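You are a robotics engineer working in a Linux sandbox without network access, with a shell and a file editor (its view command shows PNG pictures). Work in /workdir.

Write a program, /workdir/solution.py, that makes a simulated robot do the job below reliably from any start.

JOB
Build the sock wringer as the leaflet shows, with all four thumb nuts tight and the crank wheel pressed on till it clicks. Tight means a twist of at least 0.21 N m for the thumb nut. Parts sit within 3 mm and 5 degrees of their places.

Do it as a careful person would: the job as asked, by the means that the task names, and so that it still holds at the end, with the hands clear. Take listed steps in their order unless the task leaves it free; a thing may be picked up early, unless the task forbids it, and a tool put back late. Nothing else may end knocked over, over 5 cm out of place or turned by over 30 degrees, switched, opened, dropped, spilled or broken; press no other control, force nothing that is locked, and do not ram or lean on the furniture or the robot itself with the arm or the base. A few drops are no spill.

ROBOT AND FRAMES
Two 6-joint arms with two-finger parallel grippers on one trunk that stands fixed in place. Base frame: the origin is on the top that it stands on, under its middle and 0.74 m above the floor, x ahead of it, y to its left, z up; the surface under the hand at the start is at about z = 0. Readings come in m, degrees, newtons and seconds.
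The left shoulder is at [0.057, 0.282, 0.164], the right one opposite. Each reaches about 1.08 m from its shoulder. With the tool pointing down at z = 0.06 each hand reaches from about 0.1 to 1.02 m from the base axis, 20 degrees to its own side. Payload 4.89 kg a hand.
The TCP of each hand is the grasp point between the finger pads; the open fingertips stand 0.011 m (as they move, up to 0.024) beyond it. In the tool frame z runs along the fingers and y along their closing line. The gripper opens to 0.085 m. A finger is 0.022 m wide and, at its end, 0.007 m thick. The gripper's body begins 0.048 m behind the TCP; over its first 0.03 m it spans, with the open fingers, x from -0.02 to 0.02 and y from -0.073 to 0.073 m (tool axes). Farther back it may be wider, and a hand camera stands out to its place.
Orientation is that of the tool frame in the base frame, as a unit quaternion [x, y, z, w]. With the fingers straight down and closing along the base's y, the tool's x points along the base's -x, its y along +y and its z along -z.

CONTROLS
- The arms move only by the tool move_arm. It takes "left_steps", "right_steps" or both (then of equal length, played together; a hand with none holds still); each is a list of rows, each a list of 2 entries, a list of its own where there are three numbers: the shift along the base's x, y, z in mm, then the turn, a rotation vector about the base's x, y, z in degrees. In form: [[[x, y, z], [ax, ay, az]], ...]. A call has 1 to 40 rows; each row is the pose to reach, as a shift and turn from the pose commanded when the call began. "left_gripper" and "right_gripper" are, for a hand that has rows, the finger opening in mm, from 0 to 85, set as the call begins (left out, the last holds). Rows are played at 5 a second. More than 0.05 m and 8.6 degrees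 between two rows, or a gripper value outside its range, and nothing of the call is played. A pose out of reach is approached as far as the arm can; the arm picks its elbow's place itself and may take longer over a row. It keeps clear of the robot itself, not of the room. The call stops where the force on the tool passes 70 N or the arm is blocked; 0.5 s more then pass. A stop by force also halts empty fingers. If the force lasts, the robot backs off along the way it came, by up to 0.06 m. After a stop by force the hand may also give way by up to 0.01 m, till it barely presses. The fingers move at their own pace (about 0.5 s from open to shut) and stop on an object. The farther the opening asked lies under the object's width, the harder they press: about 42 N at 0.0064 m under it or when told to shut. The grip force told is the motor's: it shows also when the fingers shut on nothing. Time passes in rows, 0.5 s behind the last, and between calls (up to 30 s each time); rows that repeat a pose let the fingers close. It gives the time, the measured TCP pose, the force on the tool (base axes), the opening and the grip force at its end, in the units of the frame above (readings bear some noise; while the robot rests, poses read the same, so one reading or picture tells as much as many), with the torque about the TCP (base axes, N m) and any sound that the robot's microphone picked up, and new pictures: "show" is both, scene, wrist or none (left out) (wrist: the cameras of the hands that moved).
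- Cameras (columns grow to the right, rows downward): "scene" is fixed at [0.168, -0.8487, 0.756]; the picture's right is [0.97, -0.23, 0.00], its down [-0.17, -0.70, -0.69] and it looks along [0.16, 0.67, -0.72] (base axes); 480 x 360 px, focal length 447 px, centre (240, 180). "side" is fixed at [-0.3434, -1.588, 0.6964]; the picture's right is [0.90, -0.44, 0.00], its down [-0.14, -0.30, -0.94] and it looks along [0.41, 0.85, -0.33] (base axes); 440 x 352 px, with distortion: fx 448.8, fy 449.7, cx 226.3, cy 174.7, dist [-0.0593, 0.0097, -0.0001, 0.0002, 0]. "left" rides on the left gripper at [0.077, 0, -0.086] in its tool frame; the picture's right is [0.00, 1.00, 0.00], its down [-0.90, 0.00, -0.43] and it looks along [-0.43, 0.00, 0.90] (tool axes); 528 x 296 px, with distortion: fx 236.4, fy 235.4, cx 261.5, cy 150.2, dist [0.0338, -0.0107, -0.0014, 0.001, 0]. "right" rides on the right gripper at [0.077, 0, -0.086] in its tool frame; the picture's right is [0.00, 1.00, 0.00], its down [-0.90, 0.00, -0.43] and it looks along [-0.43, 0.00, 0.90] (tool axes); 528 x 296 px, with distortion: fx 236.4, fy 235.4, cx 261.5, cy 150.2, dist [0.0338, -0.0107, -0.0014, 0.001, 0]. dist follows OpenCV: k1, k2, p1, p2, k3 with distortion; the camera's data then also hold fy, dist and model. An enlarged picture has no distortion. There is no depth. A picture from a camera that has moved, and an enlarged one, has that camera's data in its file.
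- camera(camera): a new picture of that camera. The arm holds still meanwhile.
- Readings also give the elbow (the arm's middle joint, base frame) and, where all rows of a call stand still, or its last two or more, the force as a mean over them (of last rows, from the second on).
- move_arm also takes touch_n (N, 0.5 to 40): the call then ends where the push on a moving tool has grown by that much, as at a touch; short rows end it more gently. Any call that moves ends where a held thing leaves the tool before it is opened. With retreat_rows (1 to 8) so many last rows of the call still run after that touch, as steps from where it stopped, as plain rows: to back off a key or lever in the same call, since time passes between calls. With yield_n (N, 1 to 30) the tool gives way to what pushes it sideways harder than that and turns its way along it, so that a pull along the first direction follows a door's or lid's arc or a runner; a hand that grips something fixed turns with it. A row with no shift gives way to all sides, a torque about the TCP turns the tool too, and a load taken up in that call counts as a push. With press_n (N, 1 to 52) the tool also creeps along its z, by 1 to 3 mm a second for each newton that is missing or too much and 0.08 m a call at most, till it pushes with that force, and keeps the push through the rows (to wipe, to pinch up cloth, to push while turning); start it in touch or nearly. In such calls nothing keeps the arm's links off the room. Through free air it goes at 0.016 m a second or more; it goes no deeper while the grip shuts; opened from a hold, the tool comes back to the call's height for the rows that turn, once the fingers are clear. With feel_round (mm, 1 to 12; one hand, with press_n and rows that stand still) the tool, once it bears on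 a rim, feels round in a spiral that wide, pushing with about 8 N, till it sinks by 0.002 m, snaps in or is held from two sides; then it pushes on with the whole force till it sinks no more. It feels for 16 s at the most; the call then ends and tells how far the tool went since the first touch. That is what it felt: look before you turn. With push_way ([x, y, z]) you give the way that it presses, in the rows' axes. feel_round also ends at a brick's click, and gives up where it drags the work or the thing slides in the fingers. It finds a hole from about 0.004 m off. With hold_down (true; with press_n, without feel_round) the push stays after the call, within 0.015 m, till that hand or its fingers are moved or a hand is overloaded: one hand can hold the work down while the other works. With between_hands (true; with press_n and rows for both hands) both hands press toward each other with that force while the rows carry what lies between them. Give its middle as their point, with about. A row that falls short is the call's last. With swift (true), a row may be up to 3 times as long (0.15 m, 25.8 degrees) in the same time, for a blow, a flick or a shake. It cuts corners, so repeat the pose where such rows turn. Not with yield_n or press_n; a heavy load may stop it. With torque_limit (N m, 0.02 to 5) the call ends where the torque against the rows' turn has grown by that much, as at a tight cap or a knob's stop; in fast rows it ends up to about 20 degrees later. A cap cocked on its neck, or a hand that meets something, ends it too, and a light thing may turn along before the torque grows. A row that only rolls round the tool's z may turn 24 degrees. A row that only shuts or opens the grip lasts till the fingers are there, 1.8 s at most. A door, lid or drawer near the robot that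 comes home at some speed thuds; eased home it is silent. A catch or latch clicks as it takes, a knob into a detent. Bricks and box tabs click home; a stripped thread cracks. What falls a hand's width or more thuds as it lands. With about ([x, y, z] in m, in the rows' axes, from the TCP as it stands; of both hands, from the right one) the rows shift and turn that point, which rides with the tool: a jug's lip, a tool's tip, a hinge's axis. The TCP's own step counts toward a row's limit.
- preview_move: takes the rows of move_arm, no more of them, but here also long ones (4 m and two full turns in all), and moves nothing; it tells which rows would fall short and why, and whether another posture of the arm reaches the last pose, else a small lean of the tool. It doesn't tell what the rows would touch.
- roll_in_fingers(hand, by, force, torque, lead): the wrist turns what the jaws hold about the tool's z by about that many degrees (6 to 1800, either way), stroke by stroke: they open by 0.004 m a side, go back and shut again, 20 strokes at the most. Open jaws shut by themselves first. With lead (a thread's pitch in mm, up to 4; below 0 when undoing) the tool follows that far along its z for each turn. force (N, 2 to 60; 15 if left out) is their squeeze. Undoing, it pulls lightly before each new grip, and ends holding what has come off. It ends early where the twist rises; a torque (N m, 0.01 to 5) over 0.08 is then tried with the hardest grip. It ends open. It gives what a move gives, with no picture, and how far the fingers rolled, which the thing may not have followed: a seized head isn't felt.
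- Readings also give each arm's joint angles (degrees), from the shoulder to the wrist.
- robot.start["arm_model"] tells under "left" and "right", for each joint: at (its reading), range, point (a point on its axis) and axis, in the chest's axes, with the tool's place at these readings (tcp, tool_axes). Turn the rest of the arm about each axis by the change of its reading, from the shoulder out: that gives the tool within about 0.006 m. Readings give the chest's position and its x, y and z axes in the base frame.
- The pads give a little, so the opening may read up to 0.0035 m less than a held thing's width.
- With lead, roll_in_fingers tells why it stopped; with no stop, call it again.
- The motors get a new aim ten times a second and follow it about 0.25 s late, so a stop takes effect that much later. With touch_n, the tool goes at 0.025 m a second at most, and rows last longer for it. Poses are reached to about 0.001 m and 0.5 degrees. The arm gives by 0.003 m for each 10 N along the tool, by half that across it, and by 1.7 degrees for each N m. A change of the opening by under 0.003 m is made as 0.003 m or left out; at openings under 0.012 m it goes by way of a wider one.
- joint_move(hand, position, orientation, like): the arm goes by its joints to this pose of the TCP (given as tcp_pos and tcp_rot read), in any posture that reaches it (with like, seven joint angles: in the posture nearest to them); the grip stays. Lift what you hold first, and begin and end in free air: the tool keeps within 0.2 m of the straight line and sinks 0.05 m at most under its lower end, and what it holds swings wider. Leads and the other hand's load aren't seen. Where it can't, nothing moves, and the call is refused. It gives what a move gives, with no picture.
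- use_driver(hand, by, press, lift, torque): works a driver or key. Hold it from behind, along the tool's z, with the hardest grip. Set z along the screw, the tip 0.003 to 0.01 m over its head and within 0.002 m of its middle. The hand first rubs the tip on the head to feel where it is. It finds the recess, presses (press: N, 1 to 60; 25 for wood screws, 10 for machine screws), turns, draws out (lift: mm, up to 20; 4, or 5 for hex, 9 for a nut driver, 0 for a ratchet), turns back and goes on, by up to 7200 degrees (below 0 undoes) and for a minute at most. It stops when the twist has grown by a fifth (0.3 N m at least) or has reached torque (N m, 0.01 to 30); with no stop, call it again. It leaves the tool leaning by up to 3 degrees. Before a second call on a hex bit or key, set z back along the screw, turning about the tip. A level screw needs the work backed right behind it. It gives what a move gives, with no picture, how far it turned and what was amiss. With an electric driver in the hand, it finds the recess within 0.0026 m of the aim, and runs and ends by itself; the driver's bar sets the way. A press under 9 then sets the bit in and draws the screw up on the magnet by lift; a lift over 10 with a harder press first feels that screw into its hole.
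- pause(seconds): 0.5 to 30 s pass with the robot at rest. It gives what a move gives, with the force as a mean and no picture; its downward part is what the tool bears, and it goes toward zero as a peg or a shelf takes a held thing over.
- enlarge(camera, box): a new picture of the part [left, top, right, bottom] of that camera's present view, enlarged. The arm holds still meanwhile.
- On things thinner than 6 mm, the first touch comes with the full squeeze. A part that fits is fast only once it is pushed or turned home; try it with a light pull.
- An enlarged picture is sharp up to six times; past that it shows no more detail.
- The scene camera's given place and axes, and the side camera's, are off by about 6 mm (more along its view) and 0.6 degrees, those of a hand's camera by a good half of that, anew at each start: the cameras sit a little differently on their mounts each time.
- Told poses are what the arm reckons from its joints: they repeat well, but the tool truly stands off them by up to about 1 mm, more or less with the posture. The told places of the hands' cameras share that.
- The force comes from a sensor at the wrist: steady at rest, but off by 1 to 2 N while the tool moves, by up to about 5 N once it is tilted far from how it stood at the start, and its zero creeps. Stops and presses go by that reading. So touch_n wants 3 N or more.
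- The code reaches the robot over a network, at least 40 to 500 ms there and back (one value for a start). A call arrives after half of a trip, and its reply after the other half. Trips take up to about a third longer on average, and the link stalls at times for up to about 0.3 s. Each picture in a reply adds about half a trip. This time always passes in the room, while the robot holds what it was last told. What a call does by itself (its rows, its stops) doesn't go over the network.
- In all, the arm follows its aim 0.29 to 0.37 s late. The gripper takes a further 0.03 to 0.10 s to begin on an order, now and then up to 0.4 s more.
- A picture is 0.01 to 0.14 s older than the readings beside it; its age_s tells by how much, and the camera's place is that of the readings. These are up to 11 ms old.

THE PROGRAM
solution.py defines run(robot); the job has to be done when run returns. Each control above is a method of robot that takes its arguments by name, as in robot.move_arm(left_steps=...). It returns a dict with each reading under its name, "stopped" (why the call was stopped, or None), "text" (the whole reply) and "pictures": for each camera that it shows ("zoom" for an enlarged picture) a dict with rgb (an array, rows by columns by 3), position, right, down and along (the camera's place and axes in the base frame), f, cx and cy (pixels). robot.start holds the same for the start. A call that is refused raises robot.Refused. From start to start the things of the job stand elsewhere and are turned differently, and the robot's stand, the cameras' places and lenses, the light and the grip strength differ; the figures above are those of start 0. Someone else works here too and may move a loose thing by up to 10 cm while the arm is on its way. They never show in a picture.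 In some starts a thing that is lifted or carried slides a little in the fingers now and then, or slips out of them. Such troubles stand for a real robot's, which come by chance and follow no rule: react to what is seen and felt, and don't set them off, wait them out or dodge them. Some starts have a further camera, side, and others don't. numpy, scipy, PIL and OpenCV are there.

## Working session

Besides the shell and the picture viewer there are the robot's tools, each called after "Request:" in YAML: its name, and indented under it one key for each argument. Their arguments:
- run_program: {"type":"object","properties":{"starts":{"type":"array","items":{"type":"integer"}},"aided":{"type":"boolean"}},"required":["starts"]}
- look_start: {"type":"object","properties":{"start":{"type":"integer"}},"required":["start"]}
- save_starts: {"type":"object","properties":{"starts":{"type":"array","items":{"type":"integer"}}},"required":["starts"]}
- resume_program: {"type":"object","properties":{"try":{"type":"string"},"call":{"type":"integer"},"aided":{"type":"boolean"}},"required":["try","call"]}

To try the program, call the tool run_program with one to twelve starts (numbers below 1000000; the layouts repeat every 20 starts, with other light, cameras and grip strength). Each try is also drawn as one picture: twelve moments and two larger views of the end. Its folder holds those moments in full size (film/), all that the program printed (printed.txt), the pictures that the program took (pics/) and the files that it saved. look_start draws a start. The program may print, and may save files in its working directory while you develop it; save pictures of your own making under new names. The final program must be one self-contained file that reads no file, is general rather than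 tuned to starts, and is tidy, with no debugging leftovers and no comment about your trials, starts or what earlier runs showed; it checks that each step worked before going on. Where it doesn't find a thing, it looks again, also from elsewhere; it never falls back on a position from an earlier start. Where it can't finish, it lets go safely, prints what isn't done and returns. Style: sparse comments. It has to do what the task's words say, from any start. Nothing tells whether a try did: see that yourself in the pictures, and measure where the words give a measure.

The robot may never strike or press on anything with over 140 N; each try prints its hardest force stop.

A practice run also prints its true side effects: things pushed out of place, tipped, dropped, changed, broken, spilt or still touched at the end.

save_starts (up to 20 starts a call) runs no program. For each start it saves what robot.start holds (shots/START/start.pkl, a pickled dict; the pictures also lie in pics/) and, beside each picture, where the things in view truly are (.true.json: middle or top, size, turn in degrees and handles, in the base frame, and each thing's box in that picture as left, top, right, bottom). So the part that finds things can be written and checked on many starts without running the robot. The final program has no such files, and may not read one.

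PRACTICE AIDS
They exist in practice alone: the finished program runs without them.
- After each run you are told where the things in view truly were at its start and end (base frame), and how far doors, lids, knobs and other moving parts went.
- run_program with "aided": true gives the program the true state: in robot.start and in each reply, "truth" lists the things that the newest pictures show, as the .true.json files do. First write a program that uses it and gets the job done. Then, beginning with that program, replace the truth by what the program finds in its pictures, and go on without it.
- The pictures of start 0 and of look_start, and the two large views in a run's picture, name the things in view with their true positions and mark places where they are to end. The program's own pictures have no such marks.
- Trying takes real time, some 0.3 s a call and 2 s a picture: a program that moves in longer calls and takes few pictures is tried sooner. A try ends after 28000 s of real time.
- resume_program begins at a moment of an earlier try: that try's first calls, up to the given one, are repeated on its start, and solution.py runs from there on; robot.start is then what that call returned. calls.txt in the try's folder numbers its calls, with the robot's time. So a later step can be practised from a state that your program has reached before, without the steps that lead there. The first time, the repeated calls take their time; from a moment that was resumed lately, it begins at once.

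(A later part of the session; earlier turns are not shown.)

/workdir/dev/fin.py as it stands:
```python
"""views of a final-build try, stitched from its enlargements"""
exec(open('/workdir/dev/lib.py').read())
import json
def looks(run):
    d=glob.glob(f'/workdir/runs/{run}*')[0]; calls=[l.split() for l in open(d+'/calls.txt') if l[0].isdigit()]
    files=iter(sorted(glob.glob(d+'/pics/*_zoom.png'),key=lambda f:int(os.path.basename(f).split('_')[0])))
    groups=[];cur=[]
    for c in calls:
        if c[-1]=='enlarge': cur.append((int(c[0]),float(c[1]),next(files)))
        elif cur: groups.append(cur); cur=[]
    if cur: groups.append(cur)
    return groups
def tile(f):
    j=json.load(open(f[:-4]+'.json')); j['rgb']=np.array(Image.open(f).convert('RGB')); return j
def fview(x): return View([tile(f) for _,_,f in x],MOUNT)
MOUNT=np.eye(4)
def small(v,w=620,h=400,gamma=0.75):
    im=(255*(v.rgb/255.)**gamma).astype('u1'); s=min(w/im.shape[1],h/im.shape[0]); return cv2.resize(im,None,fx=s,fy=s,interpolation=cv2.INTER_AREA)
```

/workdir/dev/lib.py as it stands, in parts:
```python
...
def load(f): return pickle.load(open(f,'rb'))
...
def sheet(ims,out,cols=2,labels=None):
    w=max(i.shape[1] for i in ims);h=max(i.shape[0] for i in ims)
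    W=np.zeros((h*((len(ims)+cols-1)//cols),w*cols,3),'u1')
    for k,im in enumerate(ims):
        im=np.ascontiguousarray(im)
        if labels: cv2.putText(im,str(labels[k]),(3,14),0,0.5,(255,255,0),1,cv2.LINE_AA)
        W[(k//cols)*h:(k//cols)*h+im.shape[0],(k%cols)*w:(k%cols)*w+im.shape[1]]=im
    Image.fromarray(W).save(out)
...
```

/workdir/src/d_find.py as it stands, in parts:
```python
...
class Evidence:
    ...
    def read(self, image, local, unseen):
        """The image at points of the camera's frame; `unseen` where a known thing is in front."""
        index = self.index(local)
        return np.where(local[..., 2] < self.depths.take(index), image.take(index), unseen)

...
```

```bash
cd /workdir; cat src/e_arm.py; cat src/d_find.py
```

```text
# ---------------------------------------------------------------- the arms and hands

UPPER_ARM, FOREARM, WRIST_LINK, WRIST_ASIDE, SHOULDER_ASIDE, TOOL_LENGTH = 0.425, 0.392, 0.1, 0.134, 0.138, 0.242
FLIP = np.diag([-1.0, 1.0, -1.0])


def fingertip(opening):
    """How far the fingertips stand beyond the TCP."""
    return (-32.5 + np.sqrt(57.15 ** 2 - (opening / MM / 2 - 5.2) ** 2)) * MM


@functools.cache
def hand_shape(opening_mm, bare=False):
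    """The gripper in its tool frame; the bare one is only the fingers."""
    half, tip = opening_mm / 2, fingertip(opening_mm * MM) / MM
    spans = []
    for s in (-1, 1):
        spans += [(-11, 11, s * half, s * (half + 7), tip - 38, tip),
                  (-10, 10, s * half, s * (half + 13), tip - 40, tip - 4),
                  (-19, 19, s * half, s * (half + 18), tip - 60, tip - 35),
                  (-15, 15, s * (half + 10), s * (half + 25), tip - 72, tip - 41),
                  (-15, 15, s * (half + 25), s * max(half + 34, 50), tip - 72, tip - 45)]
    if not bare:
        spans += [(-20, 20, -63 - 0.3 * half, 63 + 0.3 * half, -101, -46), (-57, -30, -17, 17, -123, -79),
                  (62, 100, -16, 16, -118, -79), (36, 72, -7, 7, -129, -100)]
    shape = Shape(1)
    for span in np.reshape(spans, (-1, 3, 2)):
        shape.box(span.mean(1), np.ptp(span, axis=1), edges=False, skin=False)
    if not bare:
        shape.drum(0, 0, -190, -99, 39, rims=(False, False), skin=False, sides=False)
    return shape.done(9 * MM)


def make_pads():
    """The edges of the wide open finger pads that the hand's camera sees."""
    s = Shape(1.5)
    rear, tip = -26.4, 11.1
    for side in (-1, 1):
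        inner, seam, outer = side * 42.55, side * 44.03, side * 49.08
        s.box((0, (inner + outer) / 2, (rear + tip) / 2), (22, 6.5, tip - rear), edges=False, skin=False)
        for x, y, normal in ((11, inner, EX), (11, seam, EX), (11, outer, EX), (-11, inner, -side * EY)):
            s.line((x, y, rear + 1), (x, y, tip - 5), normal)
        s.line((-10, inner, rear), (10, inner, rear), -side * EY)
        s.line((11, seam + side / 2, rear), (11, outer - side / 2, rear), EX, weight=3)
        s.line((11, inner + side / 2, tip), (11, outer - side / 2, tip), EX, EZ, weight=3, fillet=5)
    return s.done()


PADS = make_pads()


def find_pads(view, tool):
    """Fits the pads to a view whose camera may sit some millimetres off its told place."""
    best = Fit(tool)
    for span, count, reaches in ((5, 4, (2.5, 1.5, 0.8, 0.4)), (1.4, 3, (1, 0.6, 0.4))):
        grid = itertools.product(np.linspace(-span, span, count) * MM, repeat=3)
        starts = [moved(best.pose, view.pose[:3, :3] @ step) for step in grid]
        best = max((fit(PADS, T, [view], (), reaches, stiffness(3, 0.3)) for T in starts), key=lambda f: f.support)
    return fit(PADS, best.pose, [view], (), (0.5, 0.3, 0.3), stiffness(20, 2))


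class Kinematics:
    """One six-joint arm with its elbow up. Joint angles are in degrees, from the shoulder out."""

    def __init__(self, start, name):
        model = start["arm_model"][name]
        self.side = 1 if name == "left" else -1
        self.shoulder = np.array(start["chest position"]) + model["point"][0]
        self.limits = np.delete(np.array(model["range"], float), 2, axis=0) + (3, -3)

    def chain(self, q):
        """Forward and inward directions, elbow, forearm's end, wrist centre and tool pose."""
        swing = turn(EZ, -self.side * q[0])[:3, :3]
        ahead, inward = swing[:, 0], -self.side * swing[:, 1]
        a, b, pitch = np.radians([q[1], q[1] + q[2], q[1] + q[2] - q[3]])
        elbow = self.shoulder + UPPER_ARM * (np.sin(a) * ahead + np.cos(a) * EZ)
        end = elbow + FOREARM * (np.sin(b) * ahead + np.cos(b) * EZ)
        wrist = end + WRIST_LINK * (np.cos(pitch) * ahead - np.sin(pitch) * EZ) + WRIST_ASIDE * inward
        R = (swing @ rotation(pitch * EY) @ rotation(self.side * np.radians(q[4] - 90) * EX)
             @ rotation(self.side * np.radians(q[5]) * EZ) @ FLIP)
        return inward, elbow, end, wrist, pose(R, wrist + TOOL_LENGTH * R[:, 2])

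    def tool(self, q):
        return self.chain(q)[-1]

    def joints(self, T):
        """The joint angles for a tool pose, or None where it is out of reach."""
        wrist = T[:3, 3] - TOOL_LENGTH * T[:3, 2] - self.shoulder
        square = wrist[0] ** 2 + wrist[1] ** 2 - WRIST_ASIDE ** 2
        if square < 0.07 ** 2:
            return None
        swing = np.arctan2(wrist[1], wrist[0]) + self.side * np.arctan2(WRIST_ASIDE, np.sqrt(square))
        R = rotation(-swing * EZ) @ T[:3, :3] @ FLIP
        pitch, lean, roll = np.arctan2(R[0, 2], R[2, 2]), -np.arcsin(np.clip(R[1, 2], -1, 1)), np.arctan2(R[1, 0], R[1, 1])
        ahead, up = np.sqrt(square) - WRIST_LINK * np.cos(pitch), wrist[2] + WRIST_LINK * np.sin(pitch)
        cosine = (ahead ** 2 + up ** 2 - UPPER_ARM ** 2 - FOREARM ** 2) / (2 * UPPER_ARM * FOREARM)
        if abs(cosine) > 0.97 or abs(lean) > np.radians(68):
            return None
        bend = np.arccos(cosine)
        rise = np.arctan2(ahead, up) - np.arctan2(FOREARM * np.sin(bend), UPPER_ARM + FOREARM * cosine)
        q = np.degrees([-self.side * swing, rise, bend, rise + bend - pitch, np.pi / 2 + self.side * lean, self.side * roll])
        return q if ((q > self.limits[:, 0]) & (q < self.limits[:, 1])).all() else None

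    def links(self, q):
        """The arm as capsules (two ends and a radius), from the pedestal to the hand camera."""
        inward, elbow, end, wrist, T = self.chain(q)
        shoulder, aside = self.shoulder, SHOULDER_ASIDE * inward
        on_tool = apply(T, [(0, 0, -0.12), (0, -0.05, -0.07), (0, 0.05, -0.07), (0, 0, -0.03), (0, 0, 0),
                            (-0.035, 0, -0.1), (0.085, 0, -0.1)])
        capsules = [(shoulder * (1, 1, 0), shoulder, 0.075), (shoulder, shoulder + 1.15 * aside, 0.062),
                    (shoulder + aside, elbow + aside, 0.052), (elbow, elbow + 1.1 * aside, 0.058),
                    (elbow, end, 0.042), (end - 0.02 * inward, end + WRIST_ASIDE * inward, 0.042),
                    (end + WRIST_ASIDE * inward, wrist, 0.042), (wrist - 0.02 * T[:3, 2], on_tool[0], 0.042),
                    (on_tool[1], on_tool[2], 0.036), (on_tool[3], on_tool[4], 0.035), (on_tool[5], on_tool[6], 0.028)]
        return np.array([[*a, *b, r] for a, b, r in capsules])


def gaps(first, second):
    """The gaps between all capsules of one set and all of another."""
    a, u = first[:, None, :3], first[:, None, 3:6] - first[:, None, :3]
    b, v = second[None, :, :3], second[None, :, 3:6] - second[None, :, :3]
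    uu, vv, uv = (u * u).sum(-1), (v * v).sum(-1), (u * v).sum(-1)
    ud, vd = (u * (b - a)).sum(-1), (v * (b - a)).sum(-1)
    s = np.clip((ud * vv - vd * uv) / np.maximum(uu * vv - uv ** 2, 1e-12), 0, 1)
    t = np.clip((s * uv - vd) / vv, 0, 1)
    s = np.clip((t * uv + ud) / uu, 0, 1)
    return np.linalg.norm(a + s[..., None] * u - b - t[..., None] * v, axis=-1) - first[:, 6:] - second[:, 6]


POST = np.array([[-0.07, 0, 0.09, 0.06, 0, 0.09, 0.04], [0, 0, 0, 0, 0, 0.07, 0.055], [0, 0, 0.12, -0.17, 0, 0.8, 0.03]])
PARKS = [np.array([swing, -10, 95, 85, 90, 0.0]) for swing in (-40, -5, -75, -110)]


def body_gap(links):
    """The room between an arm and the trunk or its own shoulder; below zero the robot may refuse the pose."""
    return min(gaps(links[2:], POST).min() - 0.022, gaps(links[:3], links[5:]).min() - 0.032)


def clear_of_arm(links, other, room=0.04):
    return gaps(links[2:], other).min() > room and gaps(links[1:2], other[2:]).min() > room


class Blocked(Failure):
    """A move fell short or met something."""


class Arm(Kinematics):
    """Moves one arm and takes its pictures. Both arms share the newest readings and what was heard."""

    def __init__(self, robot, name, readings, sounds):
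        super().__init__(robot.start, name)
        self.robot, self.name, self.readings, self.sounds = robot, name, readings, sounds
        picture = robot.start["pictures"][name]
        self.camera = inv(self.pose) @ camera_pose(picture)
        self.lens = picture["f"], np.array([picture["cx"], picture["cy"]]), np.array(picture["rgb"].shape[1::-1])
        self.mount, self.aim, self.failed = np.eye(4), self.pose, []
        self.other = self.held = self.hold = self.taken = None
        self.engaged = self.dazzled = False

    def read(self, what):
        return np.array(self.readings[f"{self.name}_{what}"])

    @property
    def pose(self):
        return pose(Rotation.from_quat(self.read("tcp_rot")).as_matrix(), self.read("tcp_pos"))

    @property
    def angles(self):
        return np.delete(self.read("joint angles"), 2)

    @property
    def opening(self):
        return float(np.clip(self.read("opening"), 0, 0.085))

    @property
    def holding(self):
        return self.read("grasp_force") > 5 and self.opening > self.taken[1].grasp.width - 5 * MM

    def call(self, control, **arguments):
        try:
            reply = getattr(self.robot, control)(**arguments)
        except self.robot.Refused as refusal:
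            raise Blocked(str(refusal)) from None
        self.readings.update(reply)
        self.sounds.add(str(reply.get("heard")))
        if self.held:
            self.held.pose = self.pose @ self.hold
        return reply

    def rows(self, poses):
        return [[list((T[:3, 3] - self.aim[:3, 3]) / MM), list(np.degrees(rotvec(T @ inv(self.aim))))] for T in poses]

    def play(self, poses, opening=None, **options):
        """Plays the poses as rows. Tells whether a touch, or another stop that was asked for, ended them."""
        if opening is not None:
            options[f"{self.name}_gripper"] = float(np.clip(opening / MM, 0, 85))
        while poses:
            count = next((i for i, T in enumerate(poses) if i == 40 or twist(T, self.aim) > 150), len(poses))
            reply = self.call("move_arm", **{f"{self.name}_steps": self.rows(poses[:count])}, **options)
            start, self.aim, played, poses = self.aim, poses[count - 1], poses[:count], poses[count:]
            if "on the row's line" in reply["text"]:
                way = self.aim[:3, 3] - start[:3, 3]
                self.aim = blend(start, self.aim, (self.pose - start)[:3, 3] @ way / max(way @ way, 1e-12))
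            elif reply["stopped"] or "out of reach" in reply["text"] or "press_n" in options:
                self.aim = self.pose
            options.pop(f"{self.name}_gripper", None)
            if "left the tool" in reply["text"]:
                if self.held or self.other.held:
                    raise Failure("the part slipped out of the fingers")
                nearest = np.argmin([distance(T, self.aim) + 0.005 * twist(T, self.aim) for T in played])
                poses = played[min(nearest + 1, count - 1):] * (count > 1) + poses
            elif "out of reach" in reply["text"]:
                raise Blocked("a pose was out of reach")
            elif reply["stopped"]:
                if not options:
                    raise Blocked(reply["stopped"])
                return True
        return False

    def follow(self, path, opening=None, speed=1.0):
        """Follows a finely spaced path, easing in and out."""
        path = [self.aim, *path]
        steps = [max(distance(A, B) / 0.045, twist(A, B) / 7.8, 1e-6) for A, B in zip(path, path[1:])]
        marks = np.r_[0, np.cumsum(steps)]
        count = int(np.ceil(marks[-1] / speed)) + 2
        paces = np.minimum(np.minimum(np.arange(1, count + 1), np.arange(count, 0, -1)) / 3, 1)
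        places = np.interp(np.cumsum(paces) / paces.sum() * marks[-1], marks, np.arange(len(path)))
        poses = [blend(path[int(p)], path[min(int(p) + 1, len(path) - 1)], p % 1) for p in places]
        self.play(poses + poses[-1:], opening)

    def go(self, T, opening=None, speed=1.0):
        self.follow([T], opening, speed)

    def align(self, T):
        """Goes to a pose close by and takes out any error that is more than the joints' play."""
        self.go(T)
        if distance(self.pose, T) > 0.7 * MM or twist(self.pose, T) > 0.6:
            self.aim = self.pose if twist(self.pose, T) > 0.6 else placed(self.aim, self.pose[:3, 3])
            self.go(T)

    def probe(self, by, force, step=2 * MM):
        """Shifts the tool in short rows. Tells whether it touched something on the way."""
        count = int(np.linalg.norm(by) / step) + 1
        return self.play([moved(self.aim, by * (i + 1) / count) for i in range(count)], touch_n=force)

    def press(self, way, force, **options):
        self.play([self.aim] * 3, press_n=force, push_way=[float(v) for v in way], **options)

    def roll(self, degrees, torque):
        """Turns a nut stroke by stroke, following its thread. Gives how far, and whether the torque was reached."""
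        reply = self.call("roll_in_fingers", hand=self.name, by=degrees, force=15, torque=torque, lead=int(np.sign(degrees)))
        self.aim = self.pose
        return reply["fingers rolled"], "torque" in (reply["stopped"] or "")

    def withdraw(self, opening, length=0.1):
        """Opens the fingers and draws the hand back along them."""
        self.held, self.engaged = None, False
        self.grip(opening)
        self.go(self.aim @ shift(z=-length), speed=0.5)

    def reaches(self, T):
        rows = self.rows([T @ shift(z=-back) for back in (0.1, 0.05, 0.02, 0)])
        return "fall short" not in self.robot.preview_move(**{f"{self.name}_steps": rows})["text"]

    def grip(self, opening):
        self.play([self.aim] * 3, opening)

    def look(self, points, density):
        """A view of the points with about that many pixels to the millimetre."""
        self.call("pause", seconds=0.5)
        f, centre, size = self.lens
        local = apply(inv(self.pose @ self.camera @ self.mount), points)
        pixels = centre + f * local[:, :2] / np.maximum(local[:, 2:], 0.02)
        low, high = np.clip(pixels.min(0) - 5, 0, size - 20), np.clip(pixels.max(0) + 5, 20, size)
        tile = size / np.clip(density / MM * np.median(local[:, 2]) / f, 1, 6)
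        counts = np.maximum(np.ceil((high - low - 0.25 * tile) / (0.9 * tile)), 1)
        tile = size * np.clip(np.max((high - low) / (0.9 * counts + 0.1) / size), 1 / 6, 1)
        tiles = []
        for index in itertools.product(*[np.arange(n) - (n - 1) / 2 for n in counts]):
            corner = np.clip((low + high - tile) / 2 + 0.9 * tile * index, 0, size - tile)
            box = [int(round(v)) for v in (*corner, *(corner + tile))]
            tiles.append(self.robot.enlarge(camera=self.name, box=box)["pictures"]["zoom"])
        covers = [(hand_shape(round(self.opening / MM), True), self.pose)]
        return View(tiles, self.mount, covers)

    def calibrate(self):
        """Learns how the camera sits on its mount from a view of the open fingers."""
        self.mount = np.eye(4)
        view = self.look(apply(self.pose, PADS.cloud * 1.1), 4.5)
        view.covers = []
< truncated lines 291-313 >
...bel(image, -1, 0, 1) / 4
    edges = np.sum(slopes ** 2, -1)
    return (edges / (np.abs(edges) + (4 + 0.09 * image.mean(-1)) ** 2)).astype(np.complex64)


def search(kind, view, region, ground, others):
    """Slides the kind's outline over a region (low and high corner); gives (score, pose) of the peaks."""
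    shape, pad = kind.shape, 250
    grain = max(1.4 * MM, shape.reach / 35)
    middle = np.r_[np.mean(region, 0), 0]
    shrink = min(1.0, max(view.eye[2], view.local(middle)[2] * (np.ptp(region, axis=0).max() < 0.3)) / view.f / grain)
    edges = edge_field(view, shrink)
    tints = cv2.resize(view.tints, edges.shape[::-1], interpolation=cv2.INTER_AREA)
    colours = np.pad(likeness(kind, tints), pad)
    edges = np.pad(edges, pad)
    height, width = edges.shape
    step = 15 if shape.reach < 0.04 else 5
    rests = [[resting(shape, turn(EZ, yaw) @ turn(axis, tilt), 0, 0, 0) for yaw in np.arange(0, span, step) - span // 2]
             for axis, tilt, span in kind.rests]
    cell = min(44 * grain, 0.15)
    cells = [np.linspace(a, b, int(np.ceil((b - a) / cell)) * 2 + 1)[1::2] for a, b in zip(*region)]
    found = []
    for x, y in itertools.product(*cells):
        spot = np.array([x, y, ground(x, y)])
        top = spot + rests[0][0][:3, 3]
        corners = view.project(top + np.array([(1, 1, 0), (1, -1, 0), (-1, 1, 0), (-1, -1, 0)]) * cell / 2)
        if view.local(top)[2] < 0.05 or angle(view.eye - top, EZ) > 58 or not view.inside(corners, -20).any():
            continue
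        low, high = (np.clip(f(corners, 0) * shrink, -30, (width - 2 * pad + 30, height - 2 * pad + 30)).astype(int) + pad
                     for f in (np.min, np.max))
        if ndimage.uniform_filter(colours[low[1]:high[1] + 1, low[0]:high[0] + 1], 5).max() < 0.3:
            continue
        u, v = np.meshgrid(np.arange(low[0], high[0] + 1), np.arange(low[1], high[1] + 1))
        places = (v * width + u).ravel()[:, None]
        for turns in rests:
            scores = []
            for rest in turns:
                T = moved(rest, spot)
                centre = view.project(T[:3, 3])
                _, pixels, normals, weights = view.edges(shape, T)
                skip = len(pixels) // 70 + 1
                offsets = np.rint((pixels[::skip] - centre) * shrink).astype(int) @ (1, width)
                pattern = weights[::skip] * (normals[::skip] @ (1, -1j)) ** 2 / max(weights[::skip].sum(), 1)
                score = (edges.take(places + offsets, mode="clip") @ pattern.astype(np.complex64)).real
                faces = view.faces(shape, T)
                offsets = np.rint((view.project(faces[::len(faces) // 25 + 1]) - centre) * shrink).astype(int) @ (1, width)
                scores.append(score + 0.6 * colours.take(places + offsets, mode="clip").sum(1) / max(len(offsets), 1))
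            best = np.max(scores, 0).reshape(u.shape)
            for i in np.flatnonzero((best == ndimage.maximum_filter(best, 7)) & (best > 0.45)):
                rest = turns[np.argmax(np.array(scores)[:, i])]
                pixel = (np.array([[u.flat[i], v.flat[i]]]) - pad + 0.5) / shrink - 0.5
                at = view.ground(pixel, spot[2] + rest[2, 3])[0]
                at = view.ground(pixel, ground(*at[:2]) + rest[2, 3])[0]
                if view.unhidden(at[None] + (0, 0, 0.01), others)[0]:
                    found.append((best.flat[i], placed(rest, at)))
    return found


def rate(kind, fitted, views, others):
    """Adds to a fit how much of the thing's faces has the kind's colour."""
    shares = []
    for view in views:
        faces = view.faces(kind.shape, fitted.pose)
        faces = faces[view.inside(view.project(faces))]
        faces = faces[view.unhidden(faces, others)]
        if len(faces):
            shares.append(likeness(kind, sample(view.tints, view.project(faces)[None])[0]))
    fitted.colour = float(np.concatenate(shares).mean()) if shares else 0.0
    return fitted


def showing(views, T, shape):
    """The views that show a thing. Two cameras never quite agree, so only the better placed one counts."""
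    at = T[:3, 3]
    views = [v for v in views if v.local(at)[2] > 0.03 and v.inside(v.project(at), -0.5 * v.f * shape.reach / v.local(at)[2])]
    best = min(views, key=lambda v: angle(v.eye - at, EZ) + 60 * (not v.inside(v.project(at), 10)), default=None)
    return [v for v in views if v.mount is best.mount]


def spun(T, views):
    """The crank's pose, turned about its axis till its handle lies where the views show wood."""
    turns = [T @ turn(EZ, a) for a in range(0, 360, 6)]
    handles = np.array([apply(U, [(0.018, 0, z) for z in (0.01, 0.015, 0.02, 0.025)]) for U in turns])
    wood = sum(likeness(KINDS["block"], sample(v.tints, v.project(handles))).sum(1) for v in views)
    return turns[np.argmax(ndimage.gaussian_filter1d(wood, 1.5, mode="wrap"))] if views else T


def faced(name, T, views, others):
    """A flat part's pose with the right side to the views: the top has dark grooves, the underside is blank."""
    length, width = FACES[name]
    front = T if (views[-1].eye - T[:3, 3]) @ T[:3, 2] > 0 else T @ OVER
    rows = [[(x, y, 5) for y in np.arange(-width, width + 0.1, 0.5)] for x in np.linspace(-length, length, 24)]
    points, grooves = apply(front, np.array(rows) * MM), []
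    for view in views:
        seen = view.inside(view.project(points)) & view.unhidden(points.reshape(-1, 3), others).reshape(len(rows), -1)
        if seen.all(1).sum() > 7 and angle(view.eye - T[:3, 3], front[:3, 2]) < 60:
            grey = sample(view.blurred(1), view.project(points[seen.all(1)])).mean(-1) + 1
            filled = ndimage.grey_closing(np.pad(grey, ((0, 0), (17, 17))), (1, 17))[:, 17:-17]
            grooves.append(np.median((1 - grey / filled).max(1)))
    if not grooves:
        return T
    return front if max(grooves) > 0.055 else front @ OVER


def refine(kind, T, views, others, thorough=False):
    """The best fit near a rough pose; a thorough one also starts from tilted and turned poses."""
    shape, views = kind.shape, showing(views, T, kind.shape)
    coarse = max(1.0, shape.reach / 0.06)
    reaches = (4 * coarse, 2.5 * coarse, 1.5, 1, 0.6)
    if any(kind is KINDS[name] for name in FIXTURES):
        return rate(kind, fit(shape, T, views, others, (7 * coarse, *reaches), FLAT), views, others)
    if kind is KINDS["crank"]:
        T = spun(fit(shape, spun(T, views), views, others, reaches).pose, views)
    best = rate(kind, fit(shape, T, views, others, reaches), views, others)
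    if thorough:
        lean = 10 if shape.reach > 0.04 else 20
        starts = [moved(T, z * EZ) for z in (-0.004, 0.004)] + [T @ turn(axis, s * lean) for s in (-1, 1) for axis in np.eye(3)]
        for start in starts + [None] * (kind.flip is not None):
            start = best.pose @ kind.flip if start is None else start
            other = rate(kind, fit(shape, start, views, others, reaches), views, others)
            best = other if other.score > best.score + 0.01 else best
    return best


def overlap(shape, T, other, U):
    """Whether two things would share their room."""
    if distance(T, U) > shape.reach + other.reach:
        return False
    if shape.reach > other.reach:
        shape, T, other, U = other, U, shape, T
    return other.depth(apply(inv(U) @ T, 0.65 * shape.cloud[::2])).min() < 0


def detect(name, views, region, ground, others, count):
    """Up to `count` things of a kind in a region, the surest first."""
    kind = KINDS[name]
    hints = sorted((hint for v in views for hint in search(kind, v, region, ground, others)), key=lambda h: -h[0])
    solid = [o for o in others if name in BOARDS or all(o[0] is not SHAPES[b] for b in BOARDS)]
    tried, fits = [], []
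    for _, T in hints:
        if len(tried) >= 5 * count + (15 if name in BOARDS else 5):
            break
        near = [U for U in tried if distance(T, U) < 0.5 * kind.shape.reach]
        if len(near) >= 4 or any(angle(T[:3, 2], U[:3, 2]) < 20 and (kind.round or abs(T[:3, 0] @ U[:3, 0]) > 0.95)
                                 and distance(T, U) < 0.006 for U in near):
            continue
        if not any(overlap(kind.shape, T, *other) for other in solid):
            tried.append(T)
            fits.append(refine(kind, T, views, others))
    chosen = []
    for f in sorted(fits, key=lambda f: -f.support * f.count ** 0.5 if name in FIXTURES else -f.score):
        known = solid + [(kind.shape, g.pose) for g in chosen]
        if len(chosen) < count and not any(overlap(kind.shape, f.pose, *other) for other in known):
            chosen.append(f if f.support > 0.5 else refine(kind, f.pose, views, others, thorough=True))
    return chosen


class Evidence:
    """What a view shows of a kind of thing at one grain, for rating many poses at once."""

    def __init__(self, kind, view, middle, grain, others):
        self.view, self.shrink = view, min(1.0, np.linalg.norm(view.eye - middle) / view.f / grain)
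        edges = edge_field(view, self.shrink)
        colours = likeness(kind, cv2.resize(view.tints, edges.shape[::-1], interpolation=cv2.INTER_AREA))
        self.edges, self.colours = np.pad(edges, 1), np.pad(colours, 1)
        depths = np.full(self.colours.shape, np.inf)
        for shape, T in others:
            local = view.local(apply(T, shape.cloud))
            np.minimum.at(depths.ravel(), self.index(local), local[:, 2] * (shape is not kind.shape))
        self.depths = ndimage.minimum_filter(depths, 2 + (grain < 3 * MM))
        self.depths[[0, -1]] = self.depths[:, [0, -1]] = 0

    def index(self, local):
        height, width = self.colours.shape
        pixels = ((self.view.pixels(local) + 0.5) * self.shrink + 1).astype(int)
        return np.clip(pixels[..., 1], 0, height - 1) * width + np.clip(pixels[..., 0], 0, width - 1)

    def read(self, image, local, unseen):
        """The image at points of the camera's frame; `unseen` where a known thing is in front."""
        index = self.index(local)
        return np.where(local[..., 2] < self.depths.take(index), image.take(index), unseen)

    def rate(self, shape, R, at):
        rows, lines, skin = (a[::len(a) // n + 1] for a, n in ((shape.rows, 50), (shape.outlines, 12), (shape.skin, 24)))
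        density = len(shape.outlines) / max(len(lines), 1) * len(rows) / len(shape.rows)
        sight = unit(np.einsum("nji,nj->ni", R, self.view.eye - at))
        aside = lines[:, 3:4] * unit(np.cross(EZ, sight))[:, None]
        fixed = np.broadcast_to(rows[:, :3], (len(R), len(rows), 3))
        own = np.concatenate([fixed, lines[:, :3] + aside, lines[:, :3] - aside], 1)
        seen = np.maximum(sight @ rows[:, 6:9].T, sight @ rows[:, 9:12].T) > 0.06
        broadside = np.linalg.norm(sight[:, :2], axis=1)[:, None]
        weights = np.hstack([seen * rows[:, 12], density * broadside * np.tile(lines[:, 5], 2)])
        to_camera, origin = R.swapaxes(1, 2) @ self.view.pose[:3, :3], self.view.local(at)[:, None]
        local = own @ to_camera + origin
        run = np.vstack([rows[:, 3:6], np.tile(EZ, (2 * len(lines), 1))]) @ to_camera
        run = (run[..., :2] - local[..., :2] * run[..., 2:] / local[..., 2:]) @ (1, 1j)
        agreement = -(self.read(self.edges, local, 0) * run.conj() ** 2).real / np.maximum(np.abs(run), 0.3) ** 2
        colour = self.read(self.colours, 0.8 * skin @ to_camera + origin, 0.2).mean(1)
        return (weights * agreement).sum(1) / weights.sum(1) + 0.6 * colour


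def buried(shape, R, at, others):
    """For many poses, the share of a thing that would lie inside the table or other things."""
    core = 0.75 * shape.cloud[::len(shape.cloud) // 14] @ R.swapaxes(1, 2) + at[:, None]
    inside = core[..., 2] < 0
    for other, U in others:
        near = other.depth(apply(inv(U), at)) < shape.reach
        inside[near] |= other.depth(apply(inv(U), core[near])) < -2 * MM
    return inside.mean(1)


def sunk(shape, T, others):
    """How deep a thing would reach into the table or other things."""
    cloud = apply(T, shape.cloud[::3])
    near = [other.depth(apply(inv(U), cloud)).min() for other, U in others if distance(T, U) < shape.reach + other.reach]
    return -min([cloud[:, 2].min(), *near])


def locate(kind, views, box, others):
    """The best fit of a thing that may lie anyhow within a box: many random poses, each bettered by small trials."""
    shape, random = kind.shape, np.random.default_rng(0)
    coarse, middle = np.clip(shape.reach / 10, 2.5 * MM, 6 * MM), np.mean(box, 0)
    levels = [[Evidence(kind, view, middle, grain, others) for view in views] for grain in (coarse, coarse / 2)]

    def rating(level, R, at):
        return np.mean([evidence.rate(shape, R, at) for evidence in level], 0) - buried(shape, R, at, others)

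    at = random.uniform(*box, (400000, 3))
    colours = np.array([e.read(e.colours, e.view.local(at), np.nan) for e in levels[0]])
    odds = (np.nansum(colours, 0) / (np.isfinite(colours).sum(0) + 0.3)) ** 4 + 1e-9
    at = at[random.choice(len(at), 40000, p=odds / odds.sum())]
    turns = Rotation.from_rotvec(np.outer(random.uniform(0, 2 * np.pi, len(at)), EZ))
    rests = np.array([turn(axis, degrees)[:3, :3] for axis, degrees, _ in kind.rests])
    R = turns.as_matrix() @ rests[random.integers(len(rests), size=len(at))]
    R[::2] = Rotation.from_quat(random.normal(size=(len(at) // 2, 4))).as_matrix()
    scores = np.concatenate([rating(levels[0], *part) for part in zip(np.split(R, 20), np.split(at, 20))])
    radii = np.array([np.linalg.norm(np.delete(shape.cloud, k, 1), axis=1).max() for k in range(3)])
    for level, count, step in ((levels[0], 500, coarse), (levels[1], 80, coarse / 2)):
        order = np.argsort(-scores)
        cells = np.column_stack([at[order] // (3 * step), np.rint(1.4 * R[order, :, 2] * np.sign(R[order, 2, 2:]))])
        keep = order[np.sort(np.unique(cells, axis=0, return_index=True)[1])[:count]]
        R, at, each = R[keep], at[keep], np.arange(len(keep))
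        for spread in step * np.geomspace(1.2, 0.3, 12):
            trials = random.normal(size=(len(keep), 12, 6)) * spread * (np.arange(12) > 0)[:, None]
            trials[:, 10:, 5] *= radii[2] / spread
            turns = Rotation.from_rotvec(trials[..., 3:].reshape(-1, 3) / radii).as_matrix()
            R, at = np.repeat(R, 12, 0) @ turns, np.repeat(at, 12, 0) + trials[..., :3].reshape(-1, 3)
            scores = rating(level, R, at)
            best = 12 * each + scores.reshape(-1, 12).argmax(1)
            R, at, scores = R[best], at[best], scores[best]
    starts = [T for T in (pose(R[i], at[i]) for i in np.argsort(-scores)) if sunk(shape, T, others) < 10 * MM]
    fits = sorted((refine(kind, T, views, others) for T in starts[:10]), key=lambda f: -f.score)
    fits = [refine(kind, f.pose, views, others, thorough=True) for f in fits[:3]]
    clear = [f for f in fits if sunk(shape, f.pose, others) < min(8 * MM, 0.5 * shape.reach)]
    return max(clear, key=lambda f: f.score, default=Fit(np.eye(4)))
```

```bash
cd /workdir; sed -n 283,332p src/g_bench.py; sed -n 1,80p src/f_plan.py; ls runs | grep ^045
```

```text
        region = old[:2, 3] + np.array([[-0.13], [0.13]])
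        hints = sorted(search(KINDS["base"], view, region, lambda x, y: 0.0, ()), key=lambda hint: -hint[0])
        starts = [T if T[:3, 0] @ old[:3, 0] > 0 else T @ turn(EZ, 180) for _, T in hints[:6]]
        fits = [fit(shape, T, [view], (), (8, 5, 3, 1.5, 1, 0.6), FLAT) for T in [moved(old, -old[2, 3] * EZ), *starts]]
        best = max(fits, key=lambda f: f.support)
        if best.support > 0.3:
            self.move_base(best.pose)

    def look_over(self, point):
        return self.overviews([np.clip(point[:2], (0.14, -0.58), (0.47, 0.58))])

    def grid(self, part):
        """Places where a part would lie well within the table, whose middle the leaflet marks."""
        grid = np.array([(x, y, 0.004) for x in np.arange(0.16, 0.47, 0.02) for y in np.arange(-0.5, 0.5, 0.02)])
        return grid[np.abs(grid[:, 1] - self.named("leaflet")[0].pose[1, 3]) + part.shape.reach < 0.53]

    def spots(self, part):
        """Free, flat places to put a part down on, the best first."""
        grid = self.grid(part)
        room = np.full(len(grid), 0.13)
        for thing in self.things:
            if thing.name in BOARDS:
                own = np.abs(apply(inv(thing.pose), grid)[:, :2]) - thing.shape.high[:2]
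                edge = np.abs(own.max(1)) if thing.name == "parts board" else own.max(1)
                room[edge < part.shape.reach + 0.006] = 0
            elif thing is not part:
                low = apply(thing.pose, thing.shape.cloud[::3])
                room = np.minimum(room, cKDTree(low[:, :2]).query(grid[:, :2])[0] - 0.04 * (thing.name == "leaflet"))
        merit = room - 0.06 * np.linalg.norm(grid[:, :2] - (0.3, part.pose[1, 3] / 2), axis=1)
        spots = []
        for i in np.argsort(-merit):
            if room[i] > part.shape.reach + 0.01 and all(np.linalg.norm(grid[i] - s) > 0.12 for s in spots):
                spots.append(grid[i])
        return spots[:3]

    def beds(self, part):
        """Headings and places in which a flat part can lie with room all round, each with a cost."""
        things = [t for t in self.things if t is not part and t.name not in BOARDS]
        taken = cKDTree(np.vstack([apply(t.pose, t.shape.cloud[::3])[:, :2] for t in things]))
        grid, beds = self.grid(part), []
        for yaw in range(0, 180, 30):
            x, y, _ = (grid[:, None] + apply(turn(EZ, yaw), 1.15 * part.shape.cloud[::len(part.shape.cloud) // 60])).T
            room = taken.query(np.dstack([x, y]))[0].min(0) * (np.ptp(self.ground(x, y), axis=0) == 0)
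            costs = 40 * np.maximum(0.05 - room, 0) + 2 * np.linalg.norm(grid[:, :2] - (0.35, part.pose[1, 3]), axis=1)
            costs[room < 0.012] = np.inf
            for _ in range(6):
                i = costs.argmin()
                beds += [(yaw + end, *grid[i, :2], costs[i]) for end in (0, 180) if costs[i] < np.inf]
                costs[np.linalg.norm(grid - grid[i], axis=1) < 0.07] = np.inf
        return beds
# ---------------------------------------------------------------- planning

@dataclass(eq=False)
class Thing:
    name: str
    pose: np.ndarray
    seat: np.ndarray = None
    setbacks: list = field(default_factory=list)

    @property
    def shape(self):
        return SHAPES[self.name]

    @property
    def loose(self):
        return self.seat is None and self.name not in FIXTURES

    def corners(self, margin=0.0):
        box = itertools.product(*zip(self.shape.low - margin, self.shape.high + margin))
        return apply(self.pose, list(box))


class Obstacles:
    """Gaps to the table and to the things on it."""

    def __init__(self, things):
        slabs = [t for t in things if t.name == "leaflet" or t.name in BOARDS]
        self.slabs = [(t.shape, inv(t.pose), 0.006 * (t.name == "leaflet")) for t in slabs]
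        self.cloud = np.vstack([[(0, 0, -1)]] + [apply(t.pose, t.shape.cloud) for t in things if t not in slabs])
        self.tree = cKDTree(self.cloud)

    def gap(self, shape, T, limit=0.02):
        cloud = apply(T, shape.cloud)
        gap = min(limit, cloud[:, 2].min())
        for slab, back, margin in self.slabs:
            if margin or gap + BOARD * MM > cloud[:, 2].min():
                gap = min(gap, slab.depth(apply(back, cloud)).min() - margin)
        near = self.cloud[self.cloud[:, 2] > cloud[:, 2].min() - limit]
        near = apply(inv(T), near)
        near = near[((near > shape.low - limit) & (near < shape.high + limit)).all(1)]
        return min(gap, shape.depth(near).min()) if len(near) else gap

    def clear_of(self, links):
        """Whether the arm, from the elbow to the wrist, keeps off everything."""
        links = links[3:7]
        t = np.linspace(0, 1, 7)[:, None, None]
        points = links[:, :3] * (1 - t) + links[:, 3:6] * t
        gap = np.minimum(self.tree.query(points, distance_upper_bound=0.1)[0], points[..., 2])
        for slab, back, _ in self.slabs:
            gap = np.minimum(gap, slab.depth(apply(back, points)))
        return (gap - links[:, 6]).min() > 0.015


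@dataclass(eq=False)
class Grasp:
    """The tool's pose in the part's frame. Only a firm grasp is used to fit the part."""
    pose: np.ndarray
    width: float
    cost: float
    firm: bool


def grasp_family(centre, closing, width, approach, tilts, depths, cost, firm=False):
    """Grasps whose fingertips reach past `centre` by one of the depths (mm), the first preferred."""
    for degrees, (rank, depth), flip in itertools.product(tilts, enumerate(depths), (1, -1)):
        z = turn(closing, degrees)[:3, :3] @ approach
        at = np.array(centre) * MM + z * (depth * MM - fingertip(width * MM))
        yield Grasp(frame(flip * closing, z, at), width * MM, cost + 0.25 * rank, firm)


@functools.cache
def grasps(name):
    around = range(0, 360, 15)
    radial = [turn(EZ, a)[:3, 1] for a in np.arange(0, 180, 3.75 if "roller" in name else 15)]
    if name == "block":
        families = [((0, 0, 18.5), EY, 18, -EZ, [0], (20, 13, 10), 0, True), ((0, 0, 0), EX, 80, -EZ, around, (6, 1, -2), 1)]
        families += [((x, 0, 0), closing, width, -np.cross(EX, closing), around, (6, 1, -2), 0.6 + abs(x) / 50)
                     for x in (0, -22, 22) for closing, width in ((EY, 18), (EZ, 37))]
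    elif name == "plate":
        families = [((0, 0, 0), EY, 18, -EZ, (0, 180), (3, 1), 0, True), ((0, 0, 0), EX, 80, -EZ, (0, 180), (3, 1), 0.2, True),
045_start160
045_start163
045_start164
045_start165
045_start169
045_start171
045_start172
045_start173
045_start175
045_start176
045_start177
045_start179
```

```bash
cd /workdir; for s in 165 169 171 172; do echo == $s; d=runs/045_start$s; uniq -c $d/printed.txt | head -30; wc -l $d/calls.txt; ls $d; done; head -5 runs/045_start171/calls.txt
```

```text
== 165
      1 Setback with the thumb nuts: the part slipped out of the fingers.
      1 Setback with the crank wheel: a pose was out of reach.
     17 Setback with the crank wheel: the crank is stuck.
      1 Stopped: the crank wheel could not be fitted. Not done: crank wheel, crank's click.
1912 runs/045_start165/calls.txt
calls.txt
film
film.png
pics
printed.txt
solution.py
== 169
      1 Setback with the thumb nuts: the part slipped out of the fingers.
      2 Setback with the thumb nuts: the nut was not gripped.
     20 Setback with the thumb nuts: no way to take the nut was found.
      1 Stopped: the thumb nuts could not be fitted. Not done: thumb nuts, crank wheel, crank's click.
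2570 runs/045_start169/calls.txt
calls.txt
film
film.png
pics
printed.txt
solution.py
== 171
      1 Stopped: the upper blocks could not be fitted. Not done: upper blocks, drive roller, keeper plates, springs, top bridge, thumb nuts, crank wheel, crank's click.
429 runs/045_start171/calls.txt
calls.txt
film
film.png
pics
printed.txt
solution.py
== 172
      1 Setback with the drip tray: the tray slipped out of the fingers.
      2 Setback with the drive roller: the drive roller did not go into its place.
      1 Setback with the crank's click: the crank is off its shaft.
     17 Setback with the crank wheel: no way to take the crank was found.
      1 Stopped: the crank wheel could not be fitted. Not done: crank wheel, crank's click.
1811 runs/045_start172/calls.txt
calls.txt
film
film.png
pics
printed.txt
solution.py
1 1.5 s move_arm
2 2.6 s pause
3 2.7 s enlarge
4 2.8 s enlarge
5 5.3 s move_arm
```

```bash
cd /workdir; tail -120 runs/045_start171/calls.txt | awk '{printf "%s:%s:%s  ", $1,$2,$4} END {print ""}'
```

```text
310:481.2:move_arm  311:486.3:move_arm  312:487.4:pause  313:487.5:enlarge  314:489.2:move_arm  315:490.3:pause  316:490.4:enlarge  317:495.8:move_arm  318:499.8:move_arm  319:500.9:pause  320:500.9:enlarge  321:501.1:enlarge  322:503.3:move_arm  323:504.4:pause  324:504.4:enlarge  325:504.6:enlarge  326:510.0:move_arm  327:515.1:move_arm  328:516.2:pause  329:516.3:enlarge  330:518.0:move_arm  331:519.1:pause  332:519.2:enlarge  333:524.6:move_arm  334:528.6:move_arm  335:529.6:pause  336:529.7:enlarge  337:529.9:enlarge  338:532.0:move_arm  339:533.1:pause  340:533.2:enlarge  341:533.4:enlarge  342:538.8:move_arm  343:543.9:move_arm  344:545.0:pause  345:545.1:enlarge  346:546.8:move_arm  347:547.9:pause  348:548.1:enlarge  349:553.5:move_arm  350:557.4:move_arm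  351:558.5:pause  352:558.6:enlarge  353:558.8:enlarge  354:560.9:move_arm  355:562.0:pause  356:562.1:enlarge  357:562.2:enlarge  358:567.5:move_arm  359:572.6:move_arm  360:573.7:pause  361:573.8:enlarge  362:575.6:move_arm  363:576.7:pause  364:576.8:enlarge  365:582.0:move_arm  366:586.0:move_arm  367:587.1:pause  368:587.2:enlarge  369:587.4:enlarge  370:589.5:move_arm  371:590.6:pause  372:590.7:enlarge  373:590.8:enlarge  374:596.5:move_arm  375:601.6:move_arm  376:602.7:pause  377:602.8:enlarge  378:604.6:move_arm  379:605.6:pause  380:605.7:enlarge  381:611.2:move_arm  382:615.1:move_arm  383:616.2:pause  384:616.3:enlarge  385:616.4:enlarge  386:618.6:move_arm  387:619.7:pause  388:619.7:enlarge  389:619.9:enlarge  390:625.4:move_arm  391:630.5:move_arm  392:631.6:pause  393:631.7:enlarge  394:633.4:move_arm  395:634.5:pause  396:634.6:enlarge  397:640.0:move_arm  398:643.9:move_arm  399:645.0:pause  400:645.1:enlarge  401:645.2:enlarge  402:647.4:move_arm  403:648.5:pause  404:648.6:enlarge  405:648.7:enlarge  406:654.2:move_arm  407:659.3:move_arm  408:660.4:pause  409:660.5:enlarge  410:662.4:move_arm  411:663.5:pause  412:663.6:enlarge  413:669.0:move_arm  414:672.9:move_arm  415:674.0:pause  416:674.1:enlarge  417:674.2:enlarge  418:676.4:move_arm  419:677.5:pause  420:677.6:enlarge  421:677.7:enlarge  422:683.1:move_arm  423:688.2:move_arm  424:689.3:pause  425:689.4:enlarge  426:691.1:move_arm  427:692.2:pause  428:692.3:enlarge  429:697.5:move_arm  
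```

View /workdir/runs/045_start171/film.png

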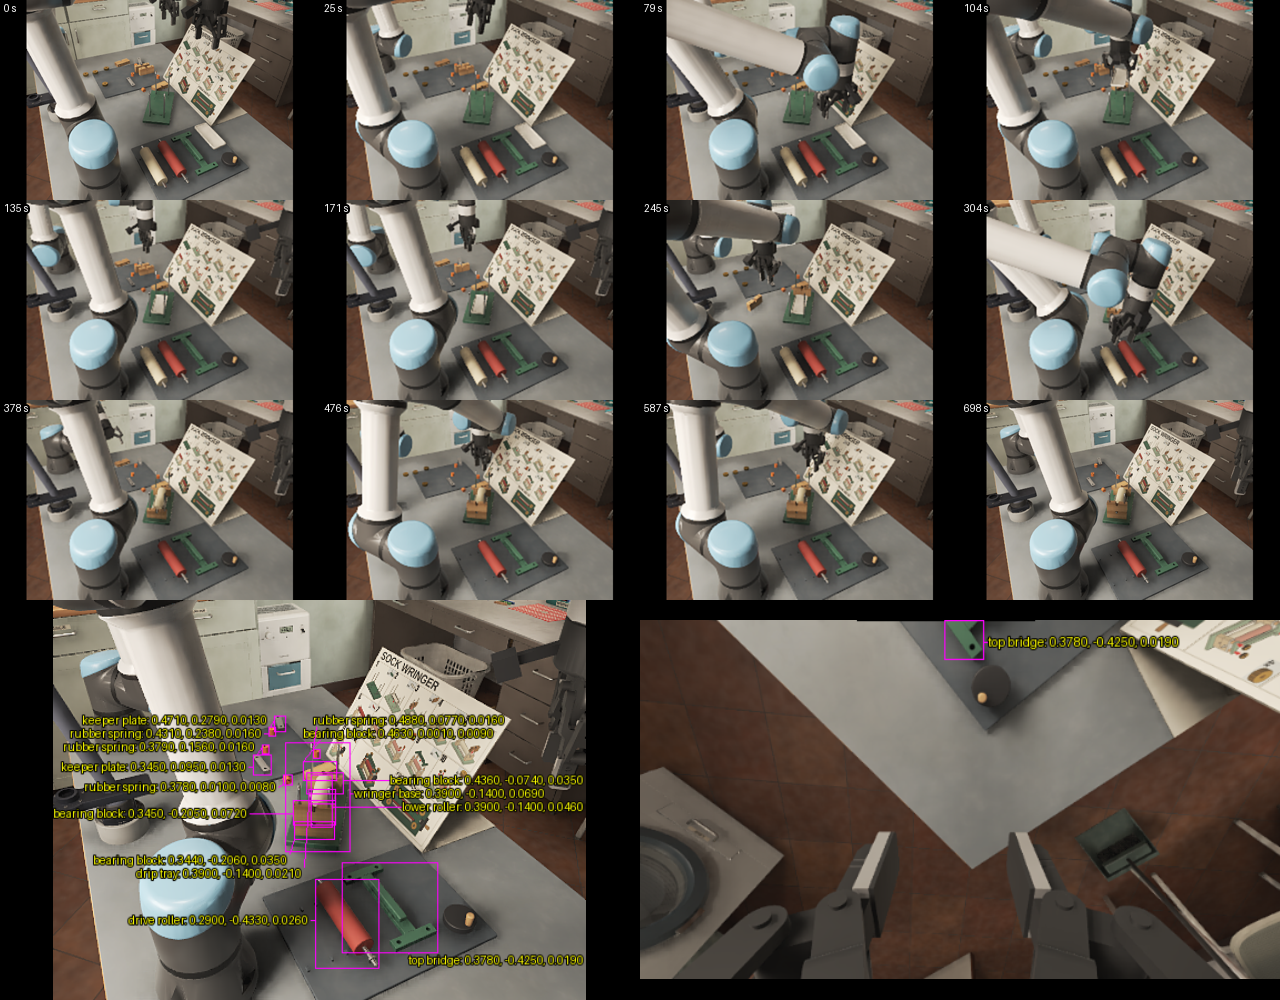

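```bash
cd /workdir; cat > dev/t90.py <<'E'
exec(open('/workdir/dev/fin.py').read())
run=sys.argv[1]; a,b=int(sys.argv[2]),int(sys.argv[3])
G=looks(run); ims=[];labs=[]
for i,x in enumerate(G):
    if a<=x[0][0]<=b:
        j=json.load(open(x[0][2][:-4]+'.json'))
        print(i,x[0][:2],len(x),np.round(j['position'],3),np.round(j['along'],2),j.get('camera'))
        if len(ims)<int(sys.argv[4]): ims.append(small(fview(x),420,300)); labs.append(f'{i} c{x[0][0]}')
sheet(ims,'/workdir/pics/a.png',4,labs)
E
python3 dev/t90.py 045_start171 280 345 12
```

```text
42 (286, 450.0) 3 [ 0.282 -0.161  0.278] [ 0.35 -0.25 -0.9 ] None
43 (290, 451.6) 4 [ 0.282 -0.161  0.278] [ 0.35 -0.25 -0.9 ] None
44 (300, 467.8) 2 [ 0.282 -0.161  0.28 ] [ 0.35 -0.25 -0.9 ] None
45 (304, 472.1) 2 [ 0.401 -0.09   0.247] [ 0.42  0.07 -0.9 ] None
46 (308, 475.6) 2 [ 0.388 -0.011  0.217] [ 0.42  0.07 -0.9 ] None
47 (313, 487.5) 1 [0.373 0.063 0.233] [ 0.07 -0.42 -0.9 ] None
48 (316, 490.4) 1 [0.451 0.076 0.203] [ 0.07 -0.42 -0.9 ] None
49 (320, 500.9) 2 [ 0.402 -0.091  0.25 ] [ 0.42  0.07 -0.9 ] None
50 (324, 504.4) 2 [ 0.388 -0.012  0.22 ] [ 0.42  0.07 -0.9 ] None
51 (329, 516.3) 1 [0.372 0.062 0.233] [ 0.07 -0.42 -0.9 ] None
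52 (332, 519.2) 1 [0.451 0.076 0.203] [ 0.07 -0.42 -0.9 ] None
53 (336, 529.7) 2 [ 0.402 -0.091  0.25 ] [ 0.42  0.07 -0.9 ] None
54 (340, 533.2) 2 [ 0.388 -0.012  0.22 ] [ 0.43  0.07 -0.9 ] None
55 (345, 545.1) 1 [0.372 0.062 0.233] [ 0.07 -0.42 -0.9 ] None
```

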